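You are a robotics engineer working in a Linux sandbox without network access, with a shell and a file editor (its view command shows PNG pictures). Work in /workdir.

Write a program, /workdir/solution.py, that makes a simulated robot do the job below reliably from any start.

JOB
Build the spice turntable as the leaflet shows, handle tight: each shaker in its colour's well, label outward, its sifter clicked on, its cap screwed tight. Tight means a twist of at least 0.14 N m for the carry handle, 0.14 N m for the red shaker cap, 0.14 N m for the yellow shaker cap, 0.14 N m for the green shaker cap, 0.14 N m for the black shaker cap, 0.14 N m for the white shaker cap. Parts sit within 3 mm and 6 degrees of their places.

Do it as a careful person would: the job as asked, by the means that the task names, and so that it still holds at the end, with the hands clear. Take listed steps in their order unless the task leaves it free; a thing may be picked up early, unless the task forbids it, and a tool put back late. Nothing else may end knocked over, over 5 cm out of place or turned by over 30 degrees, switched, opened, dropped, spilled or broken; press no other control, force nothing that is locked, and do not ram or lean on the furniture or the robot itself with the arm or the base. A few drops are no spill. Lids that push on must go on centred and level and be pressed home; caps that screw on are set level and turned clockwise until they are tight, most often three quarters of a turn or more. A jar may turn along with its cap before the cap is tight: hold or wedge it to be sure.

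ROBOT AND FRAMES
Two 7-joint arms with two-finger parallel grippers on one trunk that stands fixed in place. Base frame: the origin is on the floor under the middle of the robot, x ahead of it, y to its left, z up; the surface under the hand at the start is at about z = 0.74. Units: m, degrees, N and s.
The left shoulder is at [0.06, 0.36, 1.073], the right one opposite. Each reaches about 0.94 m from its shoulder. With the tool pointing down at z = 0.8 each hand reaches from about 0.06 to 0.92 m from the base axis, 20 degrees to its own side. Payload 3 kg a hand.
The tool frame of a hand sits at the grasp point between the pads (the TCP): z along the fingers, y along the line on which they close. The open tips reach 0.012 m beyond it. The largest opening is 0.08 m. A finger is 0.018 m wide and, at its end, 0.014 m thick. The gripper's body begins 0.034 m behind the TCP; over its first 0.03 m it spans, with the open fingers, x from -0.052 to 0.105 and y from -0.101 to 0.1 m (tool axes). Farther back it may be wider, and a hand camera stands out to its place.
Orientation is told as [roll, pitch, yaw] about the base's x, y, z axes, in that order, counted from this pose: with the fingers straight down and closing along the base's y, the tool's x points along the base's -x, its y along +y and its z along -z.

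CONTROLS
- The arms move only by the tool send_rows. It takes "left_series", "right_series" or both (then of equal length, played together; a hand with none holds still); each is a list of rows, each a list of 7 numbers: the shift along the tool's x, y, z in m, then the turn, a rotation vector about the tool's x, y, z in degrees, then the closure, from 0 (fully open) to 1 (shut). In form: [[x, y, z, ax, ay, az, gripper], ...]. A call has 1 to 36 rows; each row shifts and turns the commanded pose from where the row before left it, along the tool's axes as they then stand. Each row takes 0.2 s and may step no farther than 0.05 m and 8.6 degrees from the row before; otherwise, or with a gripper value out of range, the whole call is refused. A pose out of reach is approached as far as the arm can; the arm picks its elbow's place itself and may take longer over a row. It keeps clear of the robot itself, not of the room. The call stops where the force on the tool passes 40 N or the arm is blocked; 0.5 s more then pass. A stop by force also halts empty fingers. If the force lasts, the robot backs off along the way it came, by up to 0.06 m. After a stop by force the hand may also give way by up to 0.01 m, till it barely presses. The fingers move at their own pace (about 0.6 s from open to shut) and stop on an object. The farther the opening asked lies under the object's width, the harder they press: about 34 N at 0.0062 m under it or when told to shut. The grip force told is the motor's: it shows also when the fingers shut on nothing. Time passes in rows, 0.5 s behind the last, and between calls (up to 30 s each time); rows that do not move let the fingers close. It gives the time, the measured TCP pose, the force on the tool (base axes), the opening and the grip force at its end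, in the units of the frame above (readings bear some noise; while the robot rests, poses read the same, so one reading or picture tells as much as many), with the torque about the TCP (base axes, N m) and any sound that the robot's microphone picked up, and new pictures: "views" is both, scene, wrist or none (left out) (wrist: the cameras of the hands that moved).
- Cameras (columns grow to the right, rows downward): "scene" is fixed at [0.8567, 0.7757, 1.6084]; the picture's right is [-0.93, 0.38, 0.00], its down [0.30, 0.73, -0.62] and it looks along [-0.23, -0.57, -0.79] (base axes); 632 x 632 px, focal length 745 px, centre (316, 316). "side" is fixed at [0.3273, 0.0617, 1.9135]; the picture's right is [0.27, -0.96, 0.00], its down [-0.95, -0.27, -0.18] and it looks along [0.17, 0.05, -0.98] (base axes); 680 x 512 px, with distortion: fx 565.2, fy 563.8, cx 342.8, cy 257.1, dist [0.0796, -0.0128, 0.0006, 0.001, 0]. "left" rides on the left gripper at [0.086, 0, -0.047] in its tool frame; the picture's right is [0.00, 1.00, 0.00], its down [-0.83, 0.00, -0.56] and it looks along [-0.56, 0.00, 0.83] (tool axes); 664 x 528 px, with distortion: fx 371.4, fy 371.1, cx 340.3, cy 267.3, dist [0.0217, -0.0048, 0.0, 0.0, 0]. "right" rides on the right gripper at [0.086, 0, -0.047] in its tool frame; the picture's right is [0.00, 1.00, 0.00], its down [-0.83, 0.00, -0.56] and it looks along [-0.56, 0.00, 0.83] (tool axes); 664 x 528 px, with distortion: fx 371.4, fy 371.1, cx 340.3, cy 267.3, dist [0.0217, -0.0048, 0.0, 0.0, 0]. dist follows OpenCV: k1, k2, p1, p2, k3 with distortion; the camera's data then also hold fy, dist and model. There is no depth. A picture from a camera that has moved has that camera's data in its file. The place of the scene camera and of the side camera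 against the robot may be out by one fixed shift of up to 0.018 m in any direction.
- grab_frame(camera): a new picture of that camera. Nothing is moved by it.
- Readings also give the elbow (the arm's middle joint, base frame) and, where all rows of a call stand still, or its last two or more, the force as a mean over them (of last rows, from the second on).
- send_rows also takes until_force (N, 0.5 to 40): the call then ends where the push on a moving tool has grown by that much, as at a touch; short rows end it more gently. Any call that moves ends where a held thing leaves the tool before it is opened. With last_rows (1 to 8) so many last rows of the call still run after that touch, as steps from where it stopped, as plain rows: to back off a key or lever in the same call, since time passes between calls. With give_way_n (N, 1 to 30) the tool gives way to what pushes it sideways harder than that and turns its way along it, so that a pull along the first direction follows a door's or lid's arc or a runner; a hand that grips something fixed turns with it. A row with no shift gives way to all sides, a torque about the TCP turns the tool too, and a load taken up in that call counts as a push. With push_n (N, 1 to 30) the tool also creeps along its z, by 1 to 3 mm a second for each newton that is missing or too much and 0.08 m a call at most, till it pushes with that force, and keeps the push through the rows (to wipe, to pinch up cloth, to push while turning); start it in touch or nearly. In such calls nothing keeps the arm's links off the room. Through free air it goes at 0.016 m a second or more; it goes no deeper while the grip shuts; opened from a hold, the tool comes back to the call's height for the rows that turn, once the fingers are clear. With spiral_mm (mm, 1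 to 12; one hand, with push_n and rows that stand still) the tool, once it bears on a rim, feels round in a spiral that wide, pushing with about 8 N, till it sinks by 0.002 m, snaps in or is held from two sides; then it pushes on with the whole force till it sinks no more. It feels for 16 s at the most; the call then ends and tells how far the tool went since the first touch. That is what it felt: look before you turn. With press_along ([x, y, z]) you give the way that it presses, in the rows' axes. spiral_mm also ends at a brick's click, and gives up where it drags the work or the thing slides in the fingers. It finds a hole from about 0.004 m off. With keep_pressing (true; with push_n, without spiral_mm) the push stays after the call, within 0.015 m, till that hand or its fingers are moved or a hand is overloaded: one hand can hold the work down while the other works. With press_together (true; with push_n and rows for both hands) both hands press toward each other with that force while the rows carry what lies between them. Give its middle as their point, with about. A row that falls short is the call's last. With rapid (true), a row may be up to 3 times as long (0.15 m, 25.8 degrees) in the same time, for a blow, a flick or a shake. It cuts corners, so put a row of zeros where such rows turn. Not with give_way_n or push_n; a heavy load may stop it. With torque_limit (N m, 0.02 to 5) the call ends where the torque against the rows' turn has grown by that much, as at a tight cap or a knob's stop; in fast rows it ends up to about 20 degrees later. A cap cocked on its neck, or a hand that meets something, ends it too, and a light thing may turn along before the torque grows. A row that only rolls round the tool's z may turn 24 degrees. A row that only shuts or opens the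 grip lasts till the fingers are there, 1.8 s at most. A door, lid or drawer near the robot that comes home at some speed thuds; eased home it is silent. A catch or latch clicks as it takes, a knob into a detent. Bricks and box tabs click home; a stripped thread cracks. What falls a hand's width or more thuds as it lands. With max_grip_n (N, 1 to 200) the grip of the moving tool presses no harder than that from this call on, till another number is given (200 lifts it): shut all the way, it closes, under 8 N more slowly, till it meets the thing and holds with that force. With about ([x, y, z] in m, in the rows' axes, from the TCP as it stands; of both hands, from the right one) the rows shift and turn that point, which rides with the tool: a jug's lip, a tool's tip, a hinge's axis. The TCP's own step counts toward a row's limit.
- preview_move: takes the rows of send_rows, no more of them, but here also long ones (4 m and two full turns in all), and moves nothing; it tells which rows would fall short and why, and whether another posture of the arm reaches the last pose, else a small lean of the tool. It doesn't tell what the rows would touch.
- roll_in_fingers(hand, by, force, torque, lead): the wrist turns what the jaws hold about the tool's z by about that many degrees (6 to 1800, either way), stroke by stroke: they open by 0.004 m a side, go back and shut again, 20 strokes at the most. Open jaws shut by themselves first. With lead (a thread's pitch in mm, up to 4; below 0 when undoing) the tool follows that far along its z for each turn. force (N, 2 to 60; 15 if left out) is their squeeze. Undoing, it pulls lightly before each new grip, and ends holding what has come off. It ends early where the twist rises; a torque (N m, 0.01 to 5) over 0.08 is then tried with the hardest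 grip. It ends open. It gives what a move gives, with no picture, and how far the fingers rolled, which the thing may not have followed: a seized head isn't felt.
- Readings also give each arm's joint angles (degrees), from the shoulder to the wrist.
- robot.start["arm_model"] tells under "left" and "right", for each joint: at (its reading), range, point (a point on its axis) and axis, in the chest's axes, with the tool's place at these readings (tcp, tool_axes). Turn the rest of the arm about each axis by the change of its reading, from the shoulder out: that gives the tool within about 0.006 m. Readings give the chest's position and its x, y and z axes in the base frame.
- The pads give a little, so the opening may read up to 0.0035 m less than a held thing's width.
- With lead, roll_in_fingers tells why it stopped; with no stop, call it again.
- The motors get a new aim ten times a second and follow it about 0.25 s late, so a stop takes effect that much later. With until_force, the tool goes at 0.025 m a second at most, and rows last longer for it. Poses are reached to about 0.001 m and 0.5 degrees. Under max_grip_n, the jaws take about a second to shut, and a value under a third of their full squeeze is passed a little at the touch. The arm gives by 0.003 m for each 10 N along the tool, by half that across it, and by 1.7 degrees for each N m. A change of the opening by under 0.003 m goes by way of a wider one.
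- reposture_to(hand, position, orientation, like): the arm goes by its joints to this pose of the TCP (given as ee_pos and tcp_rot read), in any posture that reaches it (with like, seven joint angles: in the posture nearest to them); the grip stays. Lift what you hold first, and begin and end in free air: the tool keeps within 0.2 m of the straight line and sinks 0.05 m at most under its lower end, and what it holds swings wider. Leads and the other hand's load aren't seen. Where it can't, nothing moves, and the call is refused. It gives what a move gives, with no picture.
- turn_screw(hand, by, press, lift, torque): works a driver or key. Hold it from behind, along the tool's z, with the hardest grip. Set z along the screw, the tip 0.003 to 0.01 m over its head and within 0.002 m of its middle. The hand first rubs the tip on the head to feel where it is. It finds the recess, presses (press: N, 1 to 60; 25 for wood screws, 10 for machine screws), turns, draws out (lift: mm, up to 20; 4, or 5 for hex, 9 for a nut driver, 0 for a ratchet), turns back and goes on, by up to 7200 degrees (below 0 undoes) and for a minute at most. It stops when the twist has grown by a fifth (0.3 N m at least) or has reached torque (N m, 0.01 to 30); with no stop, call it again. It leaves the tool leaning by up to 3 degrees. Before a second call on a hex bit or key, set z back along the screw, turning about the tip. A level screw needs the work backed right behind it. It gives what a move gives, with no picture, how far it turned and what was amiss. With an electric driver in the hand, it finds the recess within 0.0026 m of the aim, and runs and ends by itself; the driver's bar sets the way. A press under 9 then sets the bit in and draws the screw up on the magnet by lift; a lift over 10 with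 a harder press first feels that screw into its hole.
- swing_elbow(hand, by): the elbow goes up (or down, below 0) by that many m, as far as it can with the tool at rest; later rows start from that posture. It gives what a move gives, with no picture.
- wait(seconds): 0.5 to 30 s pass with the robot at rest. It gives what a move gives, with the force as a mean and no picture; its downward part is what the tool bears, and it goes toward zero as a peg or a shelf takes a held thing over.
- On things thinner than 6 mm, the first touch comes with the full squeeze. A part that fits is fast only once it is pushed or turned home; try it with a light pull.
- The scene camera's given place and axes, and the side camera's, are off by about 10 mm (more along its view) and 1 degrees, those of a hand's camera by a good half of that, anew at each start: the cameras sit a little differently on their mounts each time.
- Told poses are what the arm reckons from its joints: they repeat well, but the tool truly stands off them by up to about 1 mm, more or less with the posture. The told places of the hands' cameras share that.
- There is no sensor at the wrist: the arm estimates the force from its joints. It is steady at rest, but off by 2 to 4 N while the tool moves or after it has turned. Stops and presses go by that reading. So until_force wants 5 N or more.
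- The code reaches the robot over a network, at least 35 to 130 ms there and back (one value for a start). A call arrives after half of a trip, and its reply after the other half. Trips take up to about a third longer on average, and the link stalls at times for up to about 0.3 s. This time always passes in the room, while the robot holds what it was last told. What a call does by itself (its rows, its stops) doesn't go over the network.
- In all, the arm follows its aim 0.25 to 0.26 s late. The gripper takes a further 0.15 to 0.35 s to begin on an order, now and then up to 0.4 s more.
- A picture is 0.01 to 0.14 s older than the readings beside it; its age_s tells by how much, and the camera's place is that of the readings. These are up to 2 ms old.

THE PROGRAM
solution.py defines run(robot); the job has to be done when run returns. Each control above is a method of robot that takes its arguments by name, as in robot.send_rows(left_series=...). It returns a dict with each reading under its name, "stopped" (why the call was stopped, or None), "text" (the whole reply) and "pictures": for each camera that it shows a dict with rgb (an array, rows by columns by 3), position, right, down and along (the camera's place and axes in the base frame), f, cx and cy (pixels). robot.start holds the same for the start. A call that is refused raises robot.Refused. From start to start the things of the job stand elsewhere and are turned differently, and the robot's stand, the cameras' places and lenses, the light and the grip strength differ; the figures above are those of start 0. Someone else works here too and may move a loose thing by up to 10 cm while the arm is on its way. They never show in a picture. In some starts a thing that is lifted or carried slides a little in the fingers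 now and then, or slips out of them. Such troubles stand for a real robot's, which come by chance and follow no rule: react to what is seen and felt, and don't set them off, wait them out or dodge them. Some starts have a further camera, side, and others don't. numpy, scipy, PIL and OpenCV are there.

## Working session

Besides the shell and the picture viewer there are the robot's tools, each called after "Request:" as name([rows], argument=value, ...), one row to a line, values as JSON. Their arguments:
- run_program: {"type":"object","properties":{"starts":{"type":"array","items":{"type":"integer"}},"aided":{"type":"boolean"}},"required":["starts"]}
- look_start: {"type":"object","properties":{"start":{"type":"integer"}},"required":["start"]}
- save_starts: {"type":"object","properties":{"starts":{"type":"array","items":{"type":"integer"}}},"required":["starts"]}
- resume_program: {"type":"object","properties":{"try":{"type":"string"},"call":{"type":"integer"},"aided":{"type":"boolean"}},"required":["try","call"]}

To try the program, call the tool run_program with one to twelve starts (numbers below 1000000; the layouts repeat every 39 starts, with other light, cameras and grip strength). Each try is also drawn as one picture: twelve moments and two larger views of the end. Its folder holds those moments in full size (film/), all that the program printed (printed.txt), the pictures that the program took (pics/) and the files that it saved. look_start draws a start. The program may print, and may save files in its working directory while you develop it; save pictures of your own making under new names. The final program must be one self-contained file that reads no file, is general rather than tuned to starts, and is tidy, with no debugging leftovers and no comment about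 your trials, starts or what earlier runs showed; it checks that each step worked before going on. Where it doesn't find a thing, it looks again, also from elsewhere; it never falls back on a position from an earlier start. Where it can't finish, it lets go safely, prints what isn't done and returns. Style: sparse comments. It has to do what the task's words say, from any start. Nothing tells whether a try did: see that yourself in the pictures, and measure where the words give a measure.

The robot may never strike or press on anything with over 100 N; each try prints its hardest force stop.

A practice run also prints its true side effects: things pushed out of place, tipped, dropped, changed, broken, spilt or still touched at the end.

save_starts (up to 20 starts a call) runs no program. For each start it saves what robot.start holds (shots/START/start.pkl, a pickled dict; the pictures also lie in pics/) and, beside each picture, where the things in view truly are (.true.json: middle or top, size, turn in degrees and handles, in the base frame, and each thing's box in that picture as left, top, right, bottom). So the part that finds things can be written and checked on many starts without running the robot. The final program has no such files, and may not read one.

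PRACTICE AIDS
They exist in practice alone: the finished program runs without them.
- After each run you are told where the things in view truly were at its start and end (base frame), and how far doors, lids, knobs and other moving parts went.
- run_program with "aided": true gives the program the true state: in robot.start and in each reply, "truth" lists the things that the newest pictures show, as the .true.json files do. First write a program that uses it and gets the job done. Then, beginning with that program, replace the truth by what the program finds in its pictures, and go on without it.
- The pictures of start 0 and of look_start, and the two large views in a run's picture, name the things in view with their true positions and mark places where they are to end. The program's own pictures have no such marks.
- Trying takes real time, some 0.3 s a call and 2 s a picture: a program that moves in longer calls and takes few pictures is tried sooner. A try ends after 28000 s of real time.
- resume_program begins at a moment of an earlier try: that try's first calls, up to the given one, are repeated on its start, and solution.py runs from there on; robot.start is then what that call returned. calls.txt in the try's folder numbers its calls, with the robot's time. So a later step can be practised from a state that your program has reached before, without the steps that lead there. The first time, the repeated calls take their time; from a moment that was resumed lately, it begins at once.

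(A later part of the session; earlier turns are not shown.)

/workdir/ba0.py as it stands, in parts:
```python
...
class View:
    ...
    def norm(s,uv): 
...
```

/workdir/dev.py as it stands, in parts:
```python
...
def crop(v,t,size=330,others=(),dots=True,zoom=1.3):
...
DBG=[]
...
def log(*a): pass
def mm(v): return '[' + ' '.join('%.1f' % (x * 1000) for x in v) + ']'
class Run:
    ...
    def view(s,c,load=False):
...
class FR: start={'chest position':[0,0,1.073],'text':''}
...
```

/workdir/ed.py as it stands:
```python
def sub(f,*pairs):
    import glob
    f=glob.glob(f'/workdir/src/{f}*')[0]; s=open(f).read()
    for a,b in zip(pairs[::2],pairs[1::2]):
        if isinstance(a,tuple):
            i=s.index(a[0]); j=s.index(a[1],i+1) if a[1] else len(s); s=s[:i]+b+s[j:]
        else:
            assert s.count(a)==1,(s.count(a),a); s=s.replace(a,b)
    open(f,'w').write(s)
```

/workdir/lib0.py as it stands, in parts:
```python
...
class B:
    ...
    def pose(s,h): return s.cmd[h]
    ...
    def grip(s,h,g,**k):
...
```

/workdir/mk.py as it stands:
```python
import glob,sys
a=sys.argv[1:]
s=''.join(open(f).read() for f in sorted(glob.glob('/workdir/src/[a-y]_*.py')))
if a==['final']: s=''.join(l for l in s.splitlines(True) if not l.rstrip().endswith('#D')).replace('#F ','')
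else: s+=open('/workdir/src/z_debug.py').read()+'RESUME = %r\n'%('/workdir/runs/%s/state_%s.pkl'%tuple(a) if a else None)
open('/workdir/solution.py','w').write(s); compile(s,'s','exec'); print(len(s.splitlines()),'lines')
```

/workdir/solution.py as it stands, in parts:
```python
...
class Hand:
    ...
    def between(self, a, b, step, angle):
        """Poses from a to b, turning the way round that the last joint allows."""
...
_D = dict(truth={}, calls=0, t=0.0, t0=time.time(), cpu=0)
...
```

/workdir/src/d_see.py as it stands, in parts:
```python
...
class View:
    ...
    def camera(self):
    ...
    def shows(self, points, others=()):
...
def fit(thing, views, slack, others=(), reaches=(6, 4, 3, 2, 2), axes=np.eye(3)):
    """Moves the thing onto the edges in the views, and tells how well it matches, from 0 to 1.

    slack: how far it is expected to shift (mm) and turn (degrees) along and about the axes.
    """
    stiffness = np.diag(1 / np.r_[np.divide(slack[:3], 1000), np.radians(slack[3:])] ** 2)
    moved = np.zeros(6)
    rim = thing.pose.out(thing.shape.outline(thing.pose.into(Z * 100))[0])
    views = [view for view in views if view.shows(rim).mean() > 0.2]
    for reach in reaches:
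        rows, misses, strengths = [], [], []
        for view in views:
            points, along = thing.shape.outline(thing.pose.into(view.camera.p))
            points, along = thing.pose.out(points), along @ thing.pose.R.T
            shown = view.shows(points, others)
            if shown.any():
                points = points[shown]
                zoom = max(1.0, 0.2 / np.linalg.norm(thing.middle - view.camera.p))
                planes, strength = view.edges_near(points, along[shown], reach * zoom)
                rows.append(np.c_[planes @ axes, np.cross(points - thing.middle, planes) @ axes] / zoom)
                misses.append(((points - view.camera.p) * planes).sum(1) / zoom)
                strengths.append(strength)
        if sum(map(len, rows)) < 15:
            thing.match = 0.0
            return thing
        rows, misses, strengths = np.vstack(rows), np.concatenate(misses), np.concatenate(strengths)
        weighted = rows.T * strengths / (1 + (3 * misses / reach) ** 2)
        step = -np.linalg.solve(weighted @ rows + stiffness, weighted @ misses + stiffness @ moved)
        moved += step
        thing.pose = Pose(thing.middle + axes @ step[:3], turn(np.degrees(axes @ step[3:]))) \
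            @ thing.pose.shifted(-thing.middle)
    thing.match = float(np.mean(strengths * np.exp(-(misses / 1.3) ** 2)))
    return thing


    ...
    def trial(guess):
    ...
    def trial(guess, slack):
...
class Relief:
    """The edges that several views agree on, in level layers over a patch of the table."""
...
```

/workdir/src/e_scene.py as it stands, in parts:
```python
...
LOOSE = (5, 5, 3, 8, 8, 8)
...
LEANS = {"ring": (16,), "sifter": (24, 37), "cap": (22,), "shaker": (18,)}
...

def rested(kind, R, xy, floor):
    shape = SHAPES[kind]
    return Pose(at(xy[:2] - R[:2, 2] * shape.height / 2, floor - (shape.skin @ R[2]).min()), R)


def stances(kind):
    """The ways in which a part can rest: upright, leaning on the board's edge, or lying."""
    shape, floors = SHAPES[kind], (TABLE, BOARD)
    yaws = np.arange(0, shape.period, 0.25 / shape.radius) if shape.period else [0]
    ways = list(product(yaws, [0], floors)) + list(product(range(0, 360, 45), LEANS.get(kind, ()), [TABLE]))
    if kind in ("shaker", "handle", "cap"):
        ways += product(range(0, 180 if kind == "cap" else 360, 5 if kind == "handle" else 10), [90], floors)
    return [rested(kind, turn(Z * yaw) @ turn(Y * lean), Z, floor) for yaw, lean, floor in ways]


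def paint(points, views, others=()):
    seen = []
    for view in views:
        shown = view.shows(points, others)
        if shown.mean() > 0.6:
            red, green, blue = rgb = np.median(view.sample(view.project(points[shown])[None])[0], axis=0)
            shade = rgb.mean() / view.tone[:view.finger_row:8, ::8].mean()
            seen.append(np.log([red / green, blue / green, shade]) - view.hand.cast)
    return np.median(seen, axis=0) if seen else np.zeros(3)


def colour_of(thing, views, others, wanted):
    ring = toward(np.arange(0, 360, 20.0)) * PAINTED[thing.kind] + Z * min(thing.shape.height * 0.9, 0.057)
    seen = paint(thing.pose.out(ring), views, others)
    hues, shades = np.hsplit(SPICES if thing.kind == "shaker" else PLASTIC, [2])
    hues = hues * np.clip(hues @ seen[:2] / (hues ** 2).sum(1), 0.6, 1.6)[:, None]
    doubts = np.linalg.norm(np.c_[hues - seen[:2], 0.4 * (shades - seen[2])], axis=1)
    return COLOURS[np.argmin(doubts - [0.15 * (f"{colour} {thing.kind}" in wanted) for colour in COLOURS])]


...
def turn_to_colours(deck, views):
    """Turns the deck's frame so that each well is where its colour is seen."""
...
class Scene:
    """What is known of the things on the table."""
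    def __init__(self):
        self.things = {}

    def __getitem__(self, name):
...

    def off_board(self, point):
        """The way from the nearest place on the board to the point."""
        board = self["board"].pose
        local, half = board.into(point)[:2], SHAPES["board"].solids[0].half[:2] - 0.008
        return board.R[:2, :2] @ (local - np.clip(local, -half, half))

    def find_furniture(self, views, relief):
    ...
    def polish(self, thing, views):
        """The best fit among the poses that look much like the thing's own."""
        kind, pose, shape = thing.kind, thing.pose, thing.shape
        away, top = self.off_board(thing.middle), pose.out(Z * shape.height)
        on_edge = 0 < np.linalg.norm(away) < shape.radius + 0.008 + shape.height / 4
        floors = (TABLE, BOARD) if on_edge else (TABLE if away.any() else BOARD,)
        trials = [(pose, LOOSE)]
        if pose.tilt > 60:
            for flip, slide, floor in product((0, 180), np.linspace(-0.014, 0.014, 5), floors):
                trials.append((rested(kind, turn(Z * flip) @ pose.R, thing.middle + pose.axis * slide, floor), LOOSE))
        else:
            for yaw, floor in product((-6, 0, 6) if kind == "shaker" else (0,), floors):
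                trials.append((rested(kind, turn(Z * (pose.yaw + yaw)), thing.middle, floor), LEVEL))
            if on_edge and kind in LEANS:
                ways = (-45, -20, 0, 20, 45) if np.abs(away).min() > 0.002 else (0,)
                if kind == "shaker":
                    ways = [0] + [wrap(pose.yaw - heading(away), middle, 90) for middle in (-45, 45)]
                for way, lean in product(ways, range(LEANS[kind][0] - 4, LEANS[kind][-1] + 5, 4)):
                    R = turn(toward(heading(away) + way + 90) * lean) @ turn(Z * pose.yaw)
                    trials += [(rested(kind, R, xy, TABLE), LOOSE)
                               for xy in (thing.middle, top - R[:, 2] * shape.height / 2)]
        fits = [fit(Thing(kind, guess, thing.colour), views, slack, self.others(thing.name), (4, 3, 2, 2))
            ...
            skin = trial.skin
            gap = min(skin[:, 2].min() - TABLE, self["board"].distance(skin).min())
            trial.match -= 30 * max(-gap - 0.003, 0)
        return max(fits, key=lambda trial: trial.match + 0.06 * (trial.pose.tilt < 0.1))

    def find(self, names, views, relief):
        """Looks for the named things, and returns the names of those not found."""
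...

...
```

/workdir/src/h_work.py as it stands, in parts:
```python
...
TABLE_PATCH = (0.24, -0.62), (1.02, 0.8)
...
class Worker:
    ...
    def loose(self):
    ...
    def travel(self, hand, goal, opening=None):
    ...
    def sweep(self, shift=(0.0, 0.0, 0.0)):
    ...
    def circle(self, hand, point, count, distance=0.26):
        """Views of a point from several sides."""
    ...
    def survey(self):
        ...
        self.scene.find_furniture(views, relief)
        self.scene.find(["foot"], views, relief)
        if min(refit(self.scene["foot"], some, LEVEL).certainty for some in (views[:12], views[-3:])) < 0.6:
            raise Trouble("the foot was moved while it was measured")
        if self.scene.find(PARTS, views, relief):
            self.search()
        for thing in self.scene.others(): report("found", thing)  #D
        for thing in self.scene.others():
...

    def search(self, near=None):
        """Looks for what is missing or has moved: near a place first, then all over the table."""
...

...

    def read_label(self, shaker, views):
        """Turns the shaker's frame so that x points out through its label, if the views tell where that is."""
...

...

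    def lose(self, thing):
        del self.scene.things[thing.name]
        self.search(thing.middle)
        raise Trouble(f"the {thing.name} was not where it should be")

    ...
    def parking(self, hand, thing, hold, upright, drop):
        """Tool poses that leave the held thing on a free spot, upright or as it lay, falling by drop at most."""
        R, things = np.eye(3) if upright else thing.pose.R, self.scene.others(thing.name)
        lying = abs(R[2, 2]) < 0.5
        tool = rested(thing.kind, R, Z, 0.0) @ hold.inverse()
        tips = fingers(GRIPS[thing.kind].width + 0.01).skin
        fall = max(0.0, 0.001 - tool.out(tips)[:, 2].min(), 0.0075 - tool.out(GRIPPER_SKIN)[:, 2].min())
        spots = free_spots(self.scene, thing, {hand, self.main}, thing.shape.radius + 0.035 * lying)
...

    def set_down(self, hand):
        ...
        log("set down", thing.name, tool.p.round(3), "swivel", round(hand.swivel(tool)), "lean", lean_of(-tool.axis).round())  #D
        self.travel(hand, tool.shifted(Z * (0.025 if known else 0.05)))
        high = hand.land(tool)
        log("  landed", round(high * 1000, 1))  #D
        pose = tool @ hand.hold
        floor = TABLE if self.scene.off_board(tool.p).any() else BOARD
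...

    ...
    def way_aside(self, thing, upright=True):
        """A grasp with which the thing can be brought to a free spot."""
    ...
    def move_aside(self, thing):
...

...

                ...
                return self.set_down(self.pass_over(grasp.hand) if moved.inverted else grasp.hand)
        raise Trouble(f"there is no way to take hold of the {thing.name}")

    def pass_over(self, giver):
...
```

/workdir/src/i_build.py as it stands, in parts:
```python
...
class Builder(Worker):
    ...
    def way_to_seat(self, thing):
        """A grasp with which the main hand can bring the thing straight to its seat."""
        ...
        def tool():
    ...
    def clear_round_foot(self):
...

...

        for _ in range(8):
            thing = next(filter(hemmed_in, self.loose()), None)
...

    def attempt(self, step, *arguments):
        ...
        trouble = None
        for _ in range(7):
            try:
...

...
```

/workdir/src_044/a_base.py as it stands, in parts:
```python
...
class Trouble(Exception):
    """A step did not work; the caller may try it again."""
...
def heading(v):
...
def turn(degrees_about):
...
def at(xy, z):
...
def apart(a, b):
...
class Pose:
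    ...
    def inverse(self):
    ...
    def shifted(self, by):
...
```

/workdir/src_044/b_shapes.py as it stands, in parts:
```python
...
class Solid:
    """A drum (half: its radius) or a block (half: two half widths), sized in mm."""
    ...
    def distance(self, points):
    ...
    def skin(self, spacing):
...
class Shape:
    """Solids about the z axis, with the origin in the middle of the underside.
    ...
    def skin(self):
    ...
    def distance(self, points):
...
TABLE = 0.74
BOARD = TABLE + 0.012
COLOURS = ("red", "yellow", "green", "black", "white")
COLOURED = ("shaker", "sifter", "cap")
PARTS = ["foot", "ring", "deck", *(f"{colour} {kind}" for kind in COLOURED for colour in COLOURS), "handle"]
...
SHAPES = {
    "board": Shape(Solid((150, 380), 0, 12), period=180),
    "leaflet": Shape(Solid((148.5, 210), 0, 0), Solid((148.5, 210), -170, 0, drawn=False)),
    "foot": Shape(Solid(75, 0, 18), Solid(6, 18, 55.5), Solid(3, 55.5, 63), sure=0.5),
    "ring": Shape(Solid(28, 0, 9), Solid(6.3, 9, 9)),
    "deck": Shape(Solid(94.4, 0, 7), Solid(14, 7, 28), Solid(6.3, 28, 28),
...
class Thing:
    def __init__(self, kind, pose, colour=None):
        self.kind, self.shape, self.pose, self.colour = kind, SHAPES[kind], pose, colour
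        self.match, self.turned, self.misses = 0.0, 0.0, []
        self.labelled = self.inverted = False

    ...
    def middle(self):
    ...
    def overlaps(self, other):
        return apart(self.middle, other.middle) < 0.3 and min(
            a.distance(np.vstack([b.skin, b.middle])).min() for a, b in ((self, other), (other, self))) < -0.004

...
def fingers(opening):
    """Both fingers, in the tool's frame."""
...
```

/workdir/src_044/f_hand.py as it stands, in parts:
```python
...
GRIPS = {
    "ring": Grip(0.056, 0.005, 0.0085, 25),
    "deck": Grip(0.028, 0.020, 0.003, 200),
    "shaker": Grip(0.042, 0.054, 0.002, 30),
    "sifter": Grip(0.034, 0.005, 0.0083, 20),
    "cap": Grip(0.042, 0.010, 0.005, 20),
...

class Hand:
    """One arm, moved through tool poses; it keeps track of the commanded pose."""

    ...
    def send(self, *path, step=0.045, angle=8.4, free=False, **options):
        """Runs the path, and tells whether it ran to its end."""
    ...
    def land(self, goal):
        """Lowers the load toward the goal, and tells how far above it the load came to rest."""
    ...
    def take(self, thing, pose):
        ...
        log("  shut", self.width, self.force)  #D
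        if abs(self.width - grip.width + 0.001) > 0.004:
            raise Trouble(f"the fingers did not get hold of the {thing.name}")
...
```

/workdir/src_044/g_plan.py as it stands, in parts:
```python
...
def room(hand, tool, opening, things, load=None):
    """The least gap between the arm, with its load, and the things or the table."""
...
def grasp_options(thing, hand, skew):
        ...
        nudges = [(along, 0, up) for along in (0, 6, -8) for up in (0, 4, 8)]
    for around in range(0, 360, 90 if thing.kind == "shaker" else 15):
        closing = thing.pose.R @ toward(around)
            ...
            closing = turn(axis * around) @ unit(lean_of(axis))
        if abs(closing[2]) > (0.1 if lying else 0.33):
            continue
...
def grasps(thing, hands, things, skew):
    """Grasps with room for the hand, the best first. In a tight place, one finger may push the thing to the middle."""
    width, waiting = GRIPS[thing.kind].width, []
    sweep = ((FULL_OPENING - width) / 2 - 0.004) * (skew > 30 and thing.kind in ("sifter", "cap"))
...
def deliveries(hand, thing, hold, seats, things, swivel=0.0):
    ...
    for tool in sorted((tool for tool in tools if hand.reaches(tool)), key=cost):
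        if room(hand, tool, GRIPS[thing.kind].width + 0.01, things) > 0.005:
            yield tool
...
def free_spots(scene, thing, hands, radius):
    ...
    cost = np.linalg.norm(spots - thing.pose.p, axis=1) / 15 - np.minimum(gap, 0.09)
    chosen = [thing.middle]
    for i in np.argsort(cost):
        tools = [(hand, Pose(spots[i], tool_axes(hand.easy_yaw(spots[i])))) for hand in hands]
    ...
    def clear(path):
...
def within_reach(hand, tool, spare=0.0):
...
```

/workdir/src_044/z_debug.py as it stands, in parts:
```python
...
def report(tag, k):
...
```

View /workdir/v/o.png

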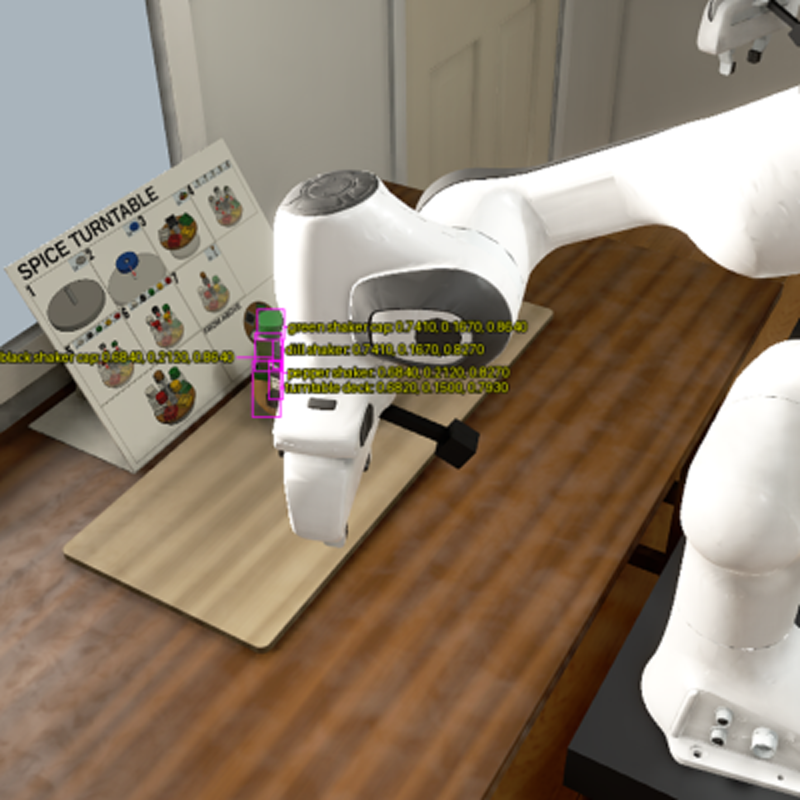

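```bash
cd /workdir && cp -r src src_045 && python3 - <<'E'
from ed import sub
sub('e_',('def stances(kind):','def paint('),'''def stances(kind):
    """The ways in which a part can rest: upright, leaning on the board's edge, or lying."""
    shape, floors = SHAPES[kind], (TABLE, BOARD)
    yaws = np.arange(0, shape.period, 0.25 / shape.radius) if shape.period else [0]
    ways = [*product(yaws, [0], [0], floors), *product(range(0, 360, 45), LEANS.get(kind, ()), [0], [TABLE])]
    if kind in ("shaker", "handle", "cap"):
        yaws = range(0, 180 if kind == "cap" else 360, 5 if kind == "handle" else 10)
        ways += product(yaws, [90], {0, shape.period / 2}, floors)
    return [rested(kind, tipped(yaw, lean, roll), Z, floor) for yaw, lean, roll, floor in ways]


def candidates(relief, kind, close):
    """Where the relief may show such a part; from close by, also where it may have fallen on other things."""
    yield from relief.candidates(kind, stances(kind), 6 if close else 40)
    chance, most = np.random.default_rng(0), {"deck": 20, "shaker": 115, "handle": 115}.get(kind, 90)
    for _ in range(10 * close):
        ways = chance.uniform(0, (360, most, 360, 0.26), (300, 4))
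        yield from relief.candidates(kind, [rested(kind, tipped(*way[:3]), Z, TABLE + way[3] ** 2) for way in ways], 2)


''',
'''def rested(kind, R, xy, floor):''','''def tipped(yaw, lean, roll):
    return turn(Z * yaw) @ turn(Y * lean) @ turn(Z * roll)


def rested(kind, R, xy, floor):''',
'''    return COLOURS[np.argmin(doubts -''','''    DBG.append((thing, doubts.min()))  #D
    return COLOURS[np.argmin(doubts -''',
'''    def off_board(self, point):''','''    def missing(self, kind=""):
        return [name for name in PARTS if name not in self.things and name.endswith(kind)]

    def off_board(self, point):''',
('    def find(self, names',None),'''    def has_room_for(self, thing):
        return not any(thing.overlaps(other) for other in self.others("board"))

    def admit(self, thing, views):
        if thing.kind in COLOURED:
            thing.colour = colour_of(thing, views, self.others(), self.missing())
        if thing.kind == "deck":
            turn_to_colours(thing, views)
        if thing.name in self.missing() and self.has_room_for(thing):
            self.things[thing.name] = thing

    def find(self, relief, close=False):
        """Looks for the missing parts, and returns the doubtful sightings, the likeliest first."""
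        views, doubtful = relief.views, []
        for kind in filter(self.missing, ("foot", "deck", "ring", "cap", "handle", "sifter", "shaker")):
            for thing in candidates(relief, kind, close):
                if self.has_room_for(thing) and fit(thing, views, LOOSE, self.others()).match > 0.2:
                    thing = self.polish(thing, views)
                    if 0.6 < thing.certainty < 1:
                        thing = self.polish(thing, views)
                    if thing.certainty < 1:
                        doubtful.append(thing)
                    else:
                        self.admit(thing, views)
                if not self.missing(kind):
                    break
        doubtful.sort(key=attrgetter("certainty"), reverse=True)
        for thing in doubtful:
            if close and thing.certainty > 0.8:
                self.admit(thing, views)
        return doubtful


''',
'''            gap = min(skin[:, 2].min() - TABLE, self["board"].distance(skin).min())
            trial.match -= 30 * max(-gap - 0.003, 0)''','''            gap = min(skin[:, 2].min() - TABLE, self["board"].distance(skin).min())
            trial.match -= 60 * max(-gap - 0.003, 0)''')
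sub('b_','"board": Shape(Solid((150, 380), 0, 12), period=180),','"board": Shape(Solid((150, 380), 0, 12), Solid((150, 380), -50, 12, opaque=False, drawn=False), period=180),')
sub('h_','''        self.scene.find(["foot"], views, relief)
        if min(''','''        sightings = self.scene.find(relief)
        if min(''',
'''        if self.scene.find(PARTS, views, relief):
            self.search()
''','''        if not self.look_into(sightings):
            self.search()
''',
('    def search(self','    def read_label'),'''    def relief_round(self, place, half_width, distance):
        hand = min(self.hands, key=lambda hand: apart(hand.shoulder, place) - 0.1 * (hand is self.main))
        return Relief(self.circle(hand, place, 4, distance), place[:2] - half_width, place[:2] + half_width)

    def search(self, near=None):
        """Looks for what is missing or has moved: near a place first, then all over the table."""
        if near is not None and self.review(self.relief_round(at(near, TABLE), 0.22, 0.33)):
            return
        for shift in ((-0.03, 0.04, -0.03), (-0.07, -0.05, 0.03)):
            if self.review(Relief(self.sweep(shift), *TABLE_PATCH)):
                return

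    def review(self, relief):
        """Finds the parts that are missing or no longer in their places, and tells whether all are known now."""
        scene, views = self.scene, relief.views
        for thing in self.loose():
            others = scene.others(thing.name)
            in_sight = sum(view.shows(thing.skin[::9] + Z * 0.001, others).mean() > 0.8 for view in views) > 1
            if in_sight and fit(Thing(thing.kind, thing.pose), views, (1,) * 6, others, (3, 2, 2)).certainty < 0.75:
                del scene.things[thing.name]
        missing = scene.missing(); log("review", missing)  #D
        sightings = scene.find(relief)
        for name in set(missing) - set(scene.missing()): report("refound", scene[name])  #D
        return self.look_into(sightings)

    def look_into(self, sightings):
        """Takes a close look at what may be missing parts, and tells whether all parts are known now."""
        scene, in_vain = self.scene, []
        for thing in sightings:
            missing = scene.missing(thing.kind)
            if (missing and len(in_vain) < 3 and scene.has_room_for(thing)
                    and all(apart(thing.middle, place) > 0.06 for place in in_vain)):
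                report("look into", thing)  #D
                scene.find(self.relief_round(thing.middle, thing.shape.radius + 0.09, 0.26), close=True)
                for name in set(missing) - set(scene.missing()): report("refound", scene[name])  #D
                if scene.missing(thing.kind) == missing:
                    in_vain.append(thing.middle)
        return not scene.missing()

''')
E
cat > t2b.py <<'E'
from dev import *
runs=sys.argv[1:]
for r in runs:
    R=Run(r); t0=time.time(); ref=R.scene(0); cs=[c for c in sorted(R.v) if c<=min(R.states[0],99)][:30]; V=[R.view(c) for c in cs]
    rel=Relief(V,*TABLE_PATCH); S=Scene(); S.find_furniture(V,rel); DBG.clear(); D=S.find(rel)
    off=[(n,mm(k.middle-ref[n].middle),round(k.match,2)) for n,k in S.things.items() if n in ref.things and n not in('board','leaflet') and np.linalg.norm(k.middle-ref[n].middle)>.003]
    hints=[]
    for k in D:
        if S.missing(k.kind) and S.has_room_for(k) and all(apart(k.middle,h.middle)>.06 for h in hints): hints.append(k)
    def near(k): return next((n for n in S.missing() if n in ref.things and apart(ref[n].middle,k.middle)<.03),'?%s'%k.middle[:2].round(2))
    worst=max((d,k.name) for k,d in DBG if k in S.others())
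    print(r,round(time.time()-t0),'miss',S.missing(),'off',off,'hints',[(near(k),round(k.certainty,2)) for k in hints[:len(S.missing())+1]],'col %.2f %s'%worst,'board',mm(S['board'].pose.p-ref['board'].pose.p),flush=True)
E
export OMP_NUM_THREADS=1; (python3 t2b.py 045_start2{0,1,2,3,4,5,6,7,8} 041_start{4,6} > v/a.txt 2>&1 &  python3 t2b.py 044_start{8,9,11,12,15,16,17,19} 041_start{7,10,13} > v/b.txt 2>&1; wait); cat v/a.txt v/b.txt
```

```text
045_start20 28 miss [] off [] hints [] col 0.09 white cap board [0.0 0.0 0.0]
045_start21 32 miss [] off [] hints [] col 0.16 yellow shaker board [0.0 0.0 0.0]
045_start22 42 miss ['red shaker', 'yellow shaker', 'green shaker', 'black shaker', 'white shaker', 'black sifter', 'white sifter', 'green cap', 'black cap'] off [] hints [('black shaker', 0.99), ('red shaker', 0.99), ('white sifter', 0.98), ('green shaker', 0.94), ('yellow shaker', 0.92), ('white shaker', 0.92), ('green cap', 0.87), ('black cap', 0.85), ('black sifter', 0.78), ('?[0.76 0.45]', 0.51)] col 0.05 green sifter board [0.0 0.0 0.0]
045_start23 32 miss ['black sifter'] off [] hints [('black sifter', 0.92), ('?[0.64 0.44]', 0.69)] col 0.10 red shaker board [0.0 0.0 0.0]
045_start24 39 miss ['red shaker', 'yellow shaker', 'green shaker', 'black shaker', 'white shaker', 'white sifter', 'black cap', 'white cap'] off [] hints [('yellow shaker', 0.98), ('?[ 0.75 -0.12]', 0.95), ('red shaker', 0.93), ('white shaker', 0.92), ('black cap', 0.89), ('green shaker', 0.88), ('black shaker', 0.82), ('white cap', 0.79), ('?[0.57 0.6 ]', np.float64(0.6))] col 0.08 red sifter board [0.0 0.0 0.0]
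045_start25 28 miss [] off [] hints [] col 0.07 green cap board [0.0 0.0 0.0]
045_start26 32 miss [] off [('yellow shaker', '[65.0 614.5 2.2]', 0.5)] hints [] col 0.11 red shaker board [0.0 0.0 0.0]
045_start27 33 miss [] off [] hints [] col 0.13 red sifter board [0.0 0.0 0.0]
045_start28 30 miss [] off [] hints [] col 0.12 red sifter board [0.0 0.0 0.0]
041_start4 34 miss ['black cap'] off [] hints [('black cap', 0.97), ('?[ 0.4  -0.51]', 0.36)] col 0.11 red sifter board [0.0 -0.0 -0.0]
041_start6 45 miss ['yellow shaker', 'green shaker', 'white shaker', 'yellow sifter', 'red cap', 'yellow cap'] off [] hints [('yellow sifter', 0.96), ('yellow cap', 0.95), ('red cap', 0.95), ('green shaker', 0.94), ('yellow shaker', 0.92), ('white shaker', 0.92), ('?[0.77 0.68]', 0.83)] col 0.13 red shaker board [0.0 -0.0 -0.0]
044_start8 30 miss [] off [] hints [] col 0.13 red sifter board [0.0 0.0 0.0]
044_start9 37 miss ['black shaker', 'white shaker', 'red sifter', 'yellow sifter', 'green cap'] off [] hints [('black shaker', 0.99), ('yellow sifter', 0.97), ('white shaker', 0.97), ('green cap', 0.96), ('red sifter', 0.94), ('?[0.7  0.66]', 0.6)] col 0.13 yellow shaker board [0.0 0.0 0.0]
044_start11 33 miss ['white sifter'] off [] hints [('white sifter', 1.0), ('?[0.62 0.48]', 0.65)] col 0.11 black sifter board [0.0 0.0 0.0]
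044_start12 34 miss ['black shaker'] off [] hints [('black shaker', 0.86)] col 0.10 white shaker board [0.0 0.0 0.0]
044_start15 45 miss ['green shaker', 'yellow sifter', 'green sifter', 'black sifter', 'white sifter', 'red cap', 'black cap'] off [] hints [('red cap', 0.97), ('black sifter', 0.95), ('green shaker', 0.93), ('black cap', 0.93), ('yellow sifter', 0.92), ('green sifter', 0.92), ('white sifter', 0.91), ('?[0.71 0.55]', 0.49)] col 0.08 yellow shaker board [0.0 0.0 0.0]
044_start16 37 miss ['black shaker', 'red sifter', 'black sifter'] off [] hints [('?[0.72 0.66]', 0.87), ('red sifter', 0.83), ('black shaker', 0.81), ('black sifter', 0.75)] col 0.10 green sifter board [0.0 0.0 0.0]
044_start17 31 miss [] off [] hints [] col 0.13 green cap board [0.0 0.0 0.0]
044_start19 43 miss ['green shaker', 'yellow sifter', 'green sifter', 'black sifter', 'red cap'] off [] hints [('red cap', 0.95), ('green shaker', 0.92), ('yellow sifter', 0.91), ('black sifter', 0.89), ('?[0.73 0.4 ]', 0.62), ('?[0.82 0.53]', np.float64(0.42))] col 0.13 white shaker board [0.0 0.0 0.0]
041_start7 34 miss ['yellow shaker', 'white shaker', 'black sifter', 'black cap'] off [] hints [('white shaker', 0.97), ('black cap', 0.95), ('black sifter', 0.95), ('yellow shaker', 0.87), ('?[0.67 0.56]', 0.49)] col 0.11 yellow sifter board [-0.0 -0.0 0.0]
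041_start10 35 miss ['yellow shaker'] off [] hints [('yellow shaker', 0.99), ('?[0.77 0.74]', 0.56)] col 0.10 black cap board [0.0 0.0 0.0]
041_start13 29 miss [] off [] hints [] col 0.13 yellow shaker board [-0.0 0.0 0.0]
```

```bash
cd /workdir && cat > t14.py <<'E'
from dev import *
ims=[]
for r,p in (('044_start16',(.72,.66)),('041_start6',(.77,.68))):
    R=Run(r); S=R.scene(0); V=[R.view(c) for c in sorted(R.v)[:30]]; del S.things['red sifter'],S.things['red cap']; p=np.array(p)
    k=S.find(Relief(V,p-.1,p+.1))[0]; print(k.kind,k.middle,k.pose.tilt,k.match)
    V=[v for v in V if v.shows(k.skin).all()]; V.sort(key=lambda v:np.linalg.norm(v.camera.p-k.middle)); print(len(V))
    for v in V[:2]: ims.append(crop(v,k,zoom=4,others=S.others()))
cv2.imwrite('v/o.png',np.hstack(ims))
E
python3 t14.py
```

```text
sifter [0.7163 0.6624 0.7516] 25.393772637553703 0.5422239630076385
3
sifter [0.7745 0.6846 0.7593] 7.9925328021550905 0.5167040046541621
2
```

View /workdir/v/o.png

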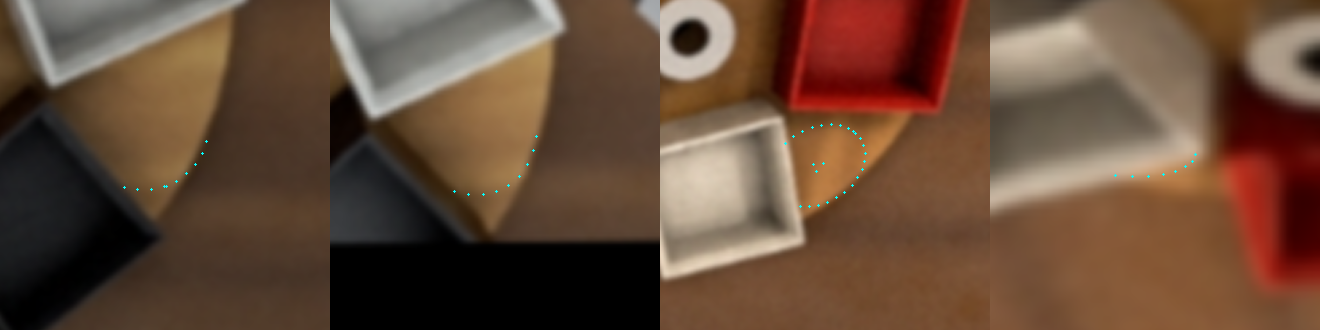

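```bash
cd /workdir && python3 - <<'E'
from ed import sub
sub('b_','''        self.match, self.turned, self.misses = 0.0, 0.0, []
''','''        self.match, self.in_sight, self.turned, self.misses = 0.0, 0.0, 0.0, []
''',"(other, self))) < -0.004","(other, self))) < -0.0032")
sub('d_','''        rows, misses, strengths = [], [], []
''','''        rows, misses, strengths, count = [], [], [], 0
''','''            shown = view.shows(points, others)
            if shown.any():
                points = points[shown]
''','''            shown, count = view.shows(points, others), count + len(points)
            if shown.any():
                points = points[shown]
''','''    thing.match = float(np.mean(strengths * np.exp(-(misses / 1.3) ** 2)))
''','''    thing.match, thing.in_sight = float(np.mean(strengths * np.exp(-(misses / 1.3) ** 2))), len(misses) / count
''')
sub('e_',"trial.match -= 60 * max(-gap - 0.003, 0)","trial.match = trial.match * min(trial.in_sight / 0.6, 1) - 60 * max(-gap - 0.003, 0)",
'''    def find(self, relief, close=False):''','''    def find(self, relief, kinds=("foot", "deck", "ring", "cap", "handle", "sifter", "shaker"), close=False):''',
'''filter(self.missing, ("foot", "deck", "ring", "cap", "handle", "sifter", "shaker"))''','''filter(self.missing, kinds)''',
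'''    DBG.append((thing, doubts.min()))  #D
''','')
sub('f_','''class Hand:
''','''def rests_on_edge(thing):
    return thing.kind == "shaker" and np.abs(thing.pose.R[2, :2]).min() > 0.39


def width_of(thing):
    """The width between the pads; a shaker that rests on an edge is taken across its diagonal."""
    return 0.0555 if rests_on_edge(thing) else GRIPS[thing.kind].width


class Hand:
''',"if abs(self.width - grip.width + 0.001) > 0.004:","if abs(self.width - width_of(thing) + 0.001) > 0.004:")
sub('g_','range(0, 360, 90 if thing.kind == "shaker" else 15)','range(45 * rests_on_edge(thing), 360, 90 if thing.kind == "shaker" else 15)',
"if abs(closing[2]) > (0.1 if lying else 0.33):",'if abs(closing[2]) > (0.4 if thing.kind == "shaker" else 0.1 if lying else 0.33):',
"width, waiting = GRIPS[thing.kind].width, []","width, waiting = width_of(thing), []",
"room(hand, tool, GRIPS[thing.kind].width + 0.01, things)","room(hand, tool, width_of(thing) + 0.01, things)")
sub('h_',"thing.shape.radius + 0.09, 0.26), close=True)","thing.shape.radius + 0.09, 0.26), [thing.kind], True)",
'''        lying = abs(R[2, 2]) < 0.5
''','''        lying = abs(R[2, 2]) < 0.5
        if lying:
            R = min((tipped(0, 90, roll - heading(hold.R[1])) for roll in (-90, 90)), key=lambda R: R[2] @ hold.R[2])
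''',"fingers(GRIPS[thing.kind].width + 0.01)","fingers(width_of(thing) + 0.01)",
('        self.travel(hand, tool.shifted(Z * (0.025 if known','        pose = tool @ hand.hold'),'''        self.travel(hand, within_reach(hand, tool.shifted(Z * 0.1)))
        blocked = not hand.send(tool.shifted(Z * (0.025 if known else 0.05)), step=0.01, until_force=15)
        if blocked or hand.land(tool) > (0.007 if known else 0.03):
            self.scene.taken.append(tool.p)
            raise Trouble(f"something is in the way under the {thing.name}")
        log("  landed", mm(hand.pose.p - tool.p))  #D
''',
'''        raise Trouble(f"there is no way to take hold of the {thing.name}")
''','''        self.lose(thing, "cannot be taken hold of")
''',
'''    def lose(self, thing):
''','''    def lose(self, thing, why="was not where it should be"):
''','''raise Trouble(f"the {thing.name} was not where it should be")''','''raise Trouble(f"the {thing.name} {why}")''')
sub('e_','''        self.things = {}
''','''        self.things, self.taken = {}, []
''')
sub('g_','''    chosen = [thing.middle]
''','''    chosen = [thing.middle, *scene.taken]
''')
sub('i_',"for _ in range(7):","for _ in range(8):")
E
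sed -i 's/    worst=.*/    worst=min((k.in_sight,k.name) for k in S.others("board","leaflet"))/; s/col %.2f/share %.2f/; s/.miss.,S.missing(),/"miss",len(S.missing()),/; s/,.board.,mm.*flush/,flush/; s/round(k.certainty,2)/round(float(k.certainty),2)/; s/hints\[:len(S.missing())+1\]/hints[max(len(S.missing())-1,0):len(S.missing())+1]/' t2b.py
export OMP_NUM_THREADS=1; (python3 t2b.py 045_start2{0,1,2,3,4,5,6,7,8} 041_start{4,6} > v/a.txt 2>&1 &  python3 t2b.py 044_start{8,9,11,12,15,16,17,19} 041_start{7,10,13} > v/b.txt 2>&1; wait); cat v/a.txt v/b.txt
```

```text
045_start20 28 miss 0 off [] hints [] share 0.67 deck
045_start21 32 miss 0 off [] hints [] share 0.60 green shaker
045_start22 45 miss 9 off [] hints [('black sifter', 0.78), ('?[0.47 0.31]', 0.34)] share 0.67 deck
045_start23 33 miss 1 off [] hints [('black sifter', 0.92), ('?[0.66 0.37]', 0.47)] share 0.69 handle
045_start24 40 miss 8 off [] hints [('white cap', 0.79), ('?[0.59 0.51]', 0.44)] share 0.63 deck
045_start25 29 miss 0 off [] hints [] share 0.64 handle
045_start26 34 miss 0 off [('yellow shaker', '[65.0 614.5 2.2]', 0.5)] hints [] share 0.66 green shaker
045_start27 33 miss 0 off [] hints [] share 0.55 black shaker
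045_start28 29 miss 0 off [] hints [] share 0.65 white shaker
041_start4 34 miss 1 off [] hints [('black cap', 0.97), ('?[ 0.4  -0.51]', 0.36)] share 0.59 deck
041_start6 42 miss 6 off [] hints [('white shaker', 0.92), ('?[ 0.77 -0.09]', 0.26)] share 0.56 green sifter
044_start8 30 miss 0 off [] hints [] share 0.71 foot
044_start9 38 miss 5 off [] hints [('red sifter', 0.94), ('?[0.68 0.57]', 0.42)] share 0.65 deck
044_start11 36 miss 1 off [] hints [('white sifter', 1.0), ('?[0.56 0.53]', 0.31)] share 0.69 deck
044_start12 38 miss 2 off [] hints [('black shaker', 0.86), ('?[0.77 0.37]', 0.37)] share 0.61 red shaker
044_start15 47 miss 7 off [] hints [('white sifter', 0.91), ('?[ 0.31 -0.41]', 0.45)] share 0.63 deck
044_start16 38 miss 3 off [] hints [('black sifter', 0.75), ('?[0.77 0.6 ]', 0.37)] share 0.63 yellow shaker
044_start17 32 miss 0 off [] hints [] share 0.65 deck
044_start19 40 miss 5 off [] hints [('?[0.73 0.4 ]', 0.32), ('?[ 0.59 -0.19]', 0.27)] share 0.60 red sifter
041_start7 33 miss 4 off [] hints [('yellow shaker', 0.87), ('?[0.69 0.47]', 0.42)] share 0.72 handle
041_start10 35 miss 1 off [] hints [('yellow shaker', 0.99), ('?[0.77 0.74]', 0.56)] share 0.69 green shaker
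041_start13 26 miss 0 off [] hints [] share 0.60 green shaker
```

```bash
cd /workdir && sed -i 's|trial.in_sight / 0.6|trial.in_sight / 0.5|' src/e_scene.py && cat > t14.py <<'E'
from dev import *
ims=[]
R=Run('045_start25'); S=R.scene(0); V=[R.view(c) for c in sorted(R.v) if 211<c<=225]; del S.things['ring']; p=np.array((.735,.26)); t=time.time()
D=S.find(Relief(V,p-.22,p+.22)); print(S.missing(),[(k.middle,k.certainty) for k in D[:3]],time.time()-t)
D=S.find(Relief(V,p-.118,p+.118),['ring'],True); print(S.missing(),time.time()-t)
k=S['ring']; print(k.middle,k.pose.tilt,k.match,V[-1].rec['truth']['ring'])
for v in V[:4]: ims.append(crop(v,k,zoom=2,others=S.others('ring')))
cv2.imwrite('v/o.png',np.hstack(ims))
B=Builder(FR); B.scene=S; B.can_follow=lambda *a:True; Hand.can_follow=lambda *a:True
g=B.way_to_seat(k); print(g and (g.tool.p,g.tool.tilt,g.opening))
R=Run('045_start26'); S=B.scene=R.scene(0); V=[R.view(c) for c in sorted(R.v)[:30]]; del S.things['yellow shaker']; S.find(Relief(V,(.3,-.2),(.6,.2))); k=S['yellow shaker']; print(k.pose.R[2],rests_on_edge(k),k.middle)
for up in (True,False):
    g=B.way_aside(k,up); print(g and (g.hand.name,g.tool.p,g.tool.tilt,g.opening,g.tool.R[2]))
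    if g: e=next(B.parking(g.hand,k,g.tool.inverse()@k.pose,up,.002)); print(e.p,e.R[2],(e@g.tool.inverse()@k.pose).R[2])
E
python3 t14.py
```

```text
['ring'] [] 0.34836721420288086
[] 2.507655620574951
[0.7346 0.253  0.7656] 22.356700604050705 0.879258703294972 {'name': 'bearing ring', 'centre': [0.736, 0.253, 0.767], 'size': [0.056, 0.056, 0.009], 'yaw': -94.0, 'tilt': 23, 'foot_top_z': [0.749, 0.784]}
(array([0.7358, 0.2559, 0.774 ]), 159.2488072103833, 0.07200000000000001)
[-0.7062  0.7079  0.0062] True [0.4517 0.0047 0.7675]
('left', array([0.4372, 0.004 , 0.7689]), 129.999965469969, 0.07150000000000001, array([ 0.766 ,  0.0012, -0.6428]))
[0.4013 0.0115 0.7955] [-0.6381  0.     -0.77  ] [ 0. -0.  1.]
('left', array([0.4375, 0.0041, 0.7691]), 139.99995095781676, 0.07150000000000001, array([ 0.6428,  0.0012, -0.766 ]))
[0.4208 0.3363 0.7712] [ 0.6475  0.     -0.7621] [-0.7071  0.7071 -0.    ]
```

```bash
cd /workdir && python3 - <<'E'
from ed import sub
sub('e_','''def candidates(relief, kind, close):
    """Where the relief may show such a part; from close by, also where it may have fallen on other things."""
    yield from relief.candidates(kind, stances(kind), 6 if close else 40)''','''def candidates(relief, kind, thorough):
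    """Where the relief may show such a part; if thorough, also where it may have fallen on other things."""
    yield from relief.candidates(kind, stances(kind), 40)''',"range(10 * close)","range(10 * thorough)",
'''"shaker"), close=False):''','''"shaker"), thorough=True):''',"candidates(relief, kind, close):","candidates(relief, kind, thorough):",
"if close and thing","if thorough and thing")
sub('h_',"sightings = self.scene.find(relief)","sightings = self.scene.find(relief, thorough=False)",", [thing.kind], True)",", [thing.kind])")
E
cat > inject.py <<'E'

_move = Hand.move; _I = dict(rng=None, n={})
def _moved(self, *path):
    if _I['rng'] is None:
        T = {t['name']: t['centre'] for t in self.robot.start['truth']}; ring = _D['truth'].get('ring', {}).get('centre') or T.get('bearing ring')
        deck = _D['truth'].get('deck', {}).get('centre') or T.get('turntable deck')
        if not deck: return _move(self, *path)
        _I['rng'] = np.random.default_rng(int(deck[1] * 1000) + SEED); _I['kinds'] = KINDS.get(round(deck[1] * 1000), ()); log('INJECT', _I['kinds'])
    k = self.load
    if k and k.kind in _I['kinds'] and _I['n'].get(k.name, 0) < (2 if not k.colour else 1) and apart(path[-1].p, self.aim.p) > 0.06 and apart(self.aim.p, k.middle) < .06:
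        _I['n'][k.name] = _I['n'].get(k.name, 0) + 1
        poses = [p for a, b in zip((self.aim,) + path, path) for p in self.between(a, b, 0.045, 8.4)]
        far = _I['rng'].uniform(0, .1); poses = [p for p in poses if apart(p.p, self.aim.p) <= far][:14] or poses[:1]
        self.send(*poses); self.load = None; log('DROP', k.name, self.pose.p.round(3)); self.send(self.width + 0.006); self.send(0.0); self.load = k
        raise Trouble(f"the {k.name} slipped out of the fingers")
    return _move(self, *path)
Hand.move = _moved
E
python3 mk.py; cat inject.py >> solution.py; cat >> solution.py <<'E'
SEED = 0
KINDS = {498: ('ring', 'deck', 'handle'), 492: ('shaker',), 448: ('sifter',), 441: ('cap',), 363: ('ring', 'sifter', 'handle'), 523: ('shaker', 'cap')}
E
```

```text
1886 lines
```

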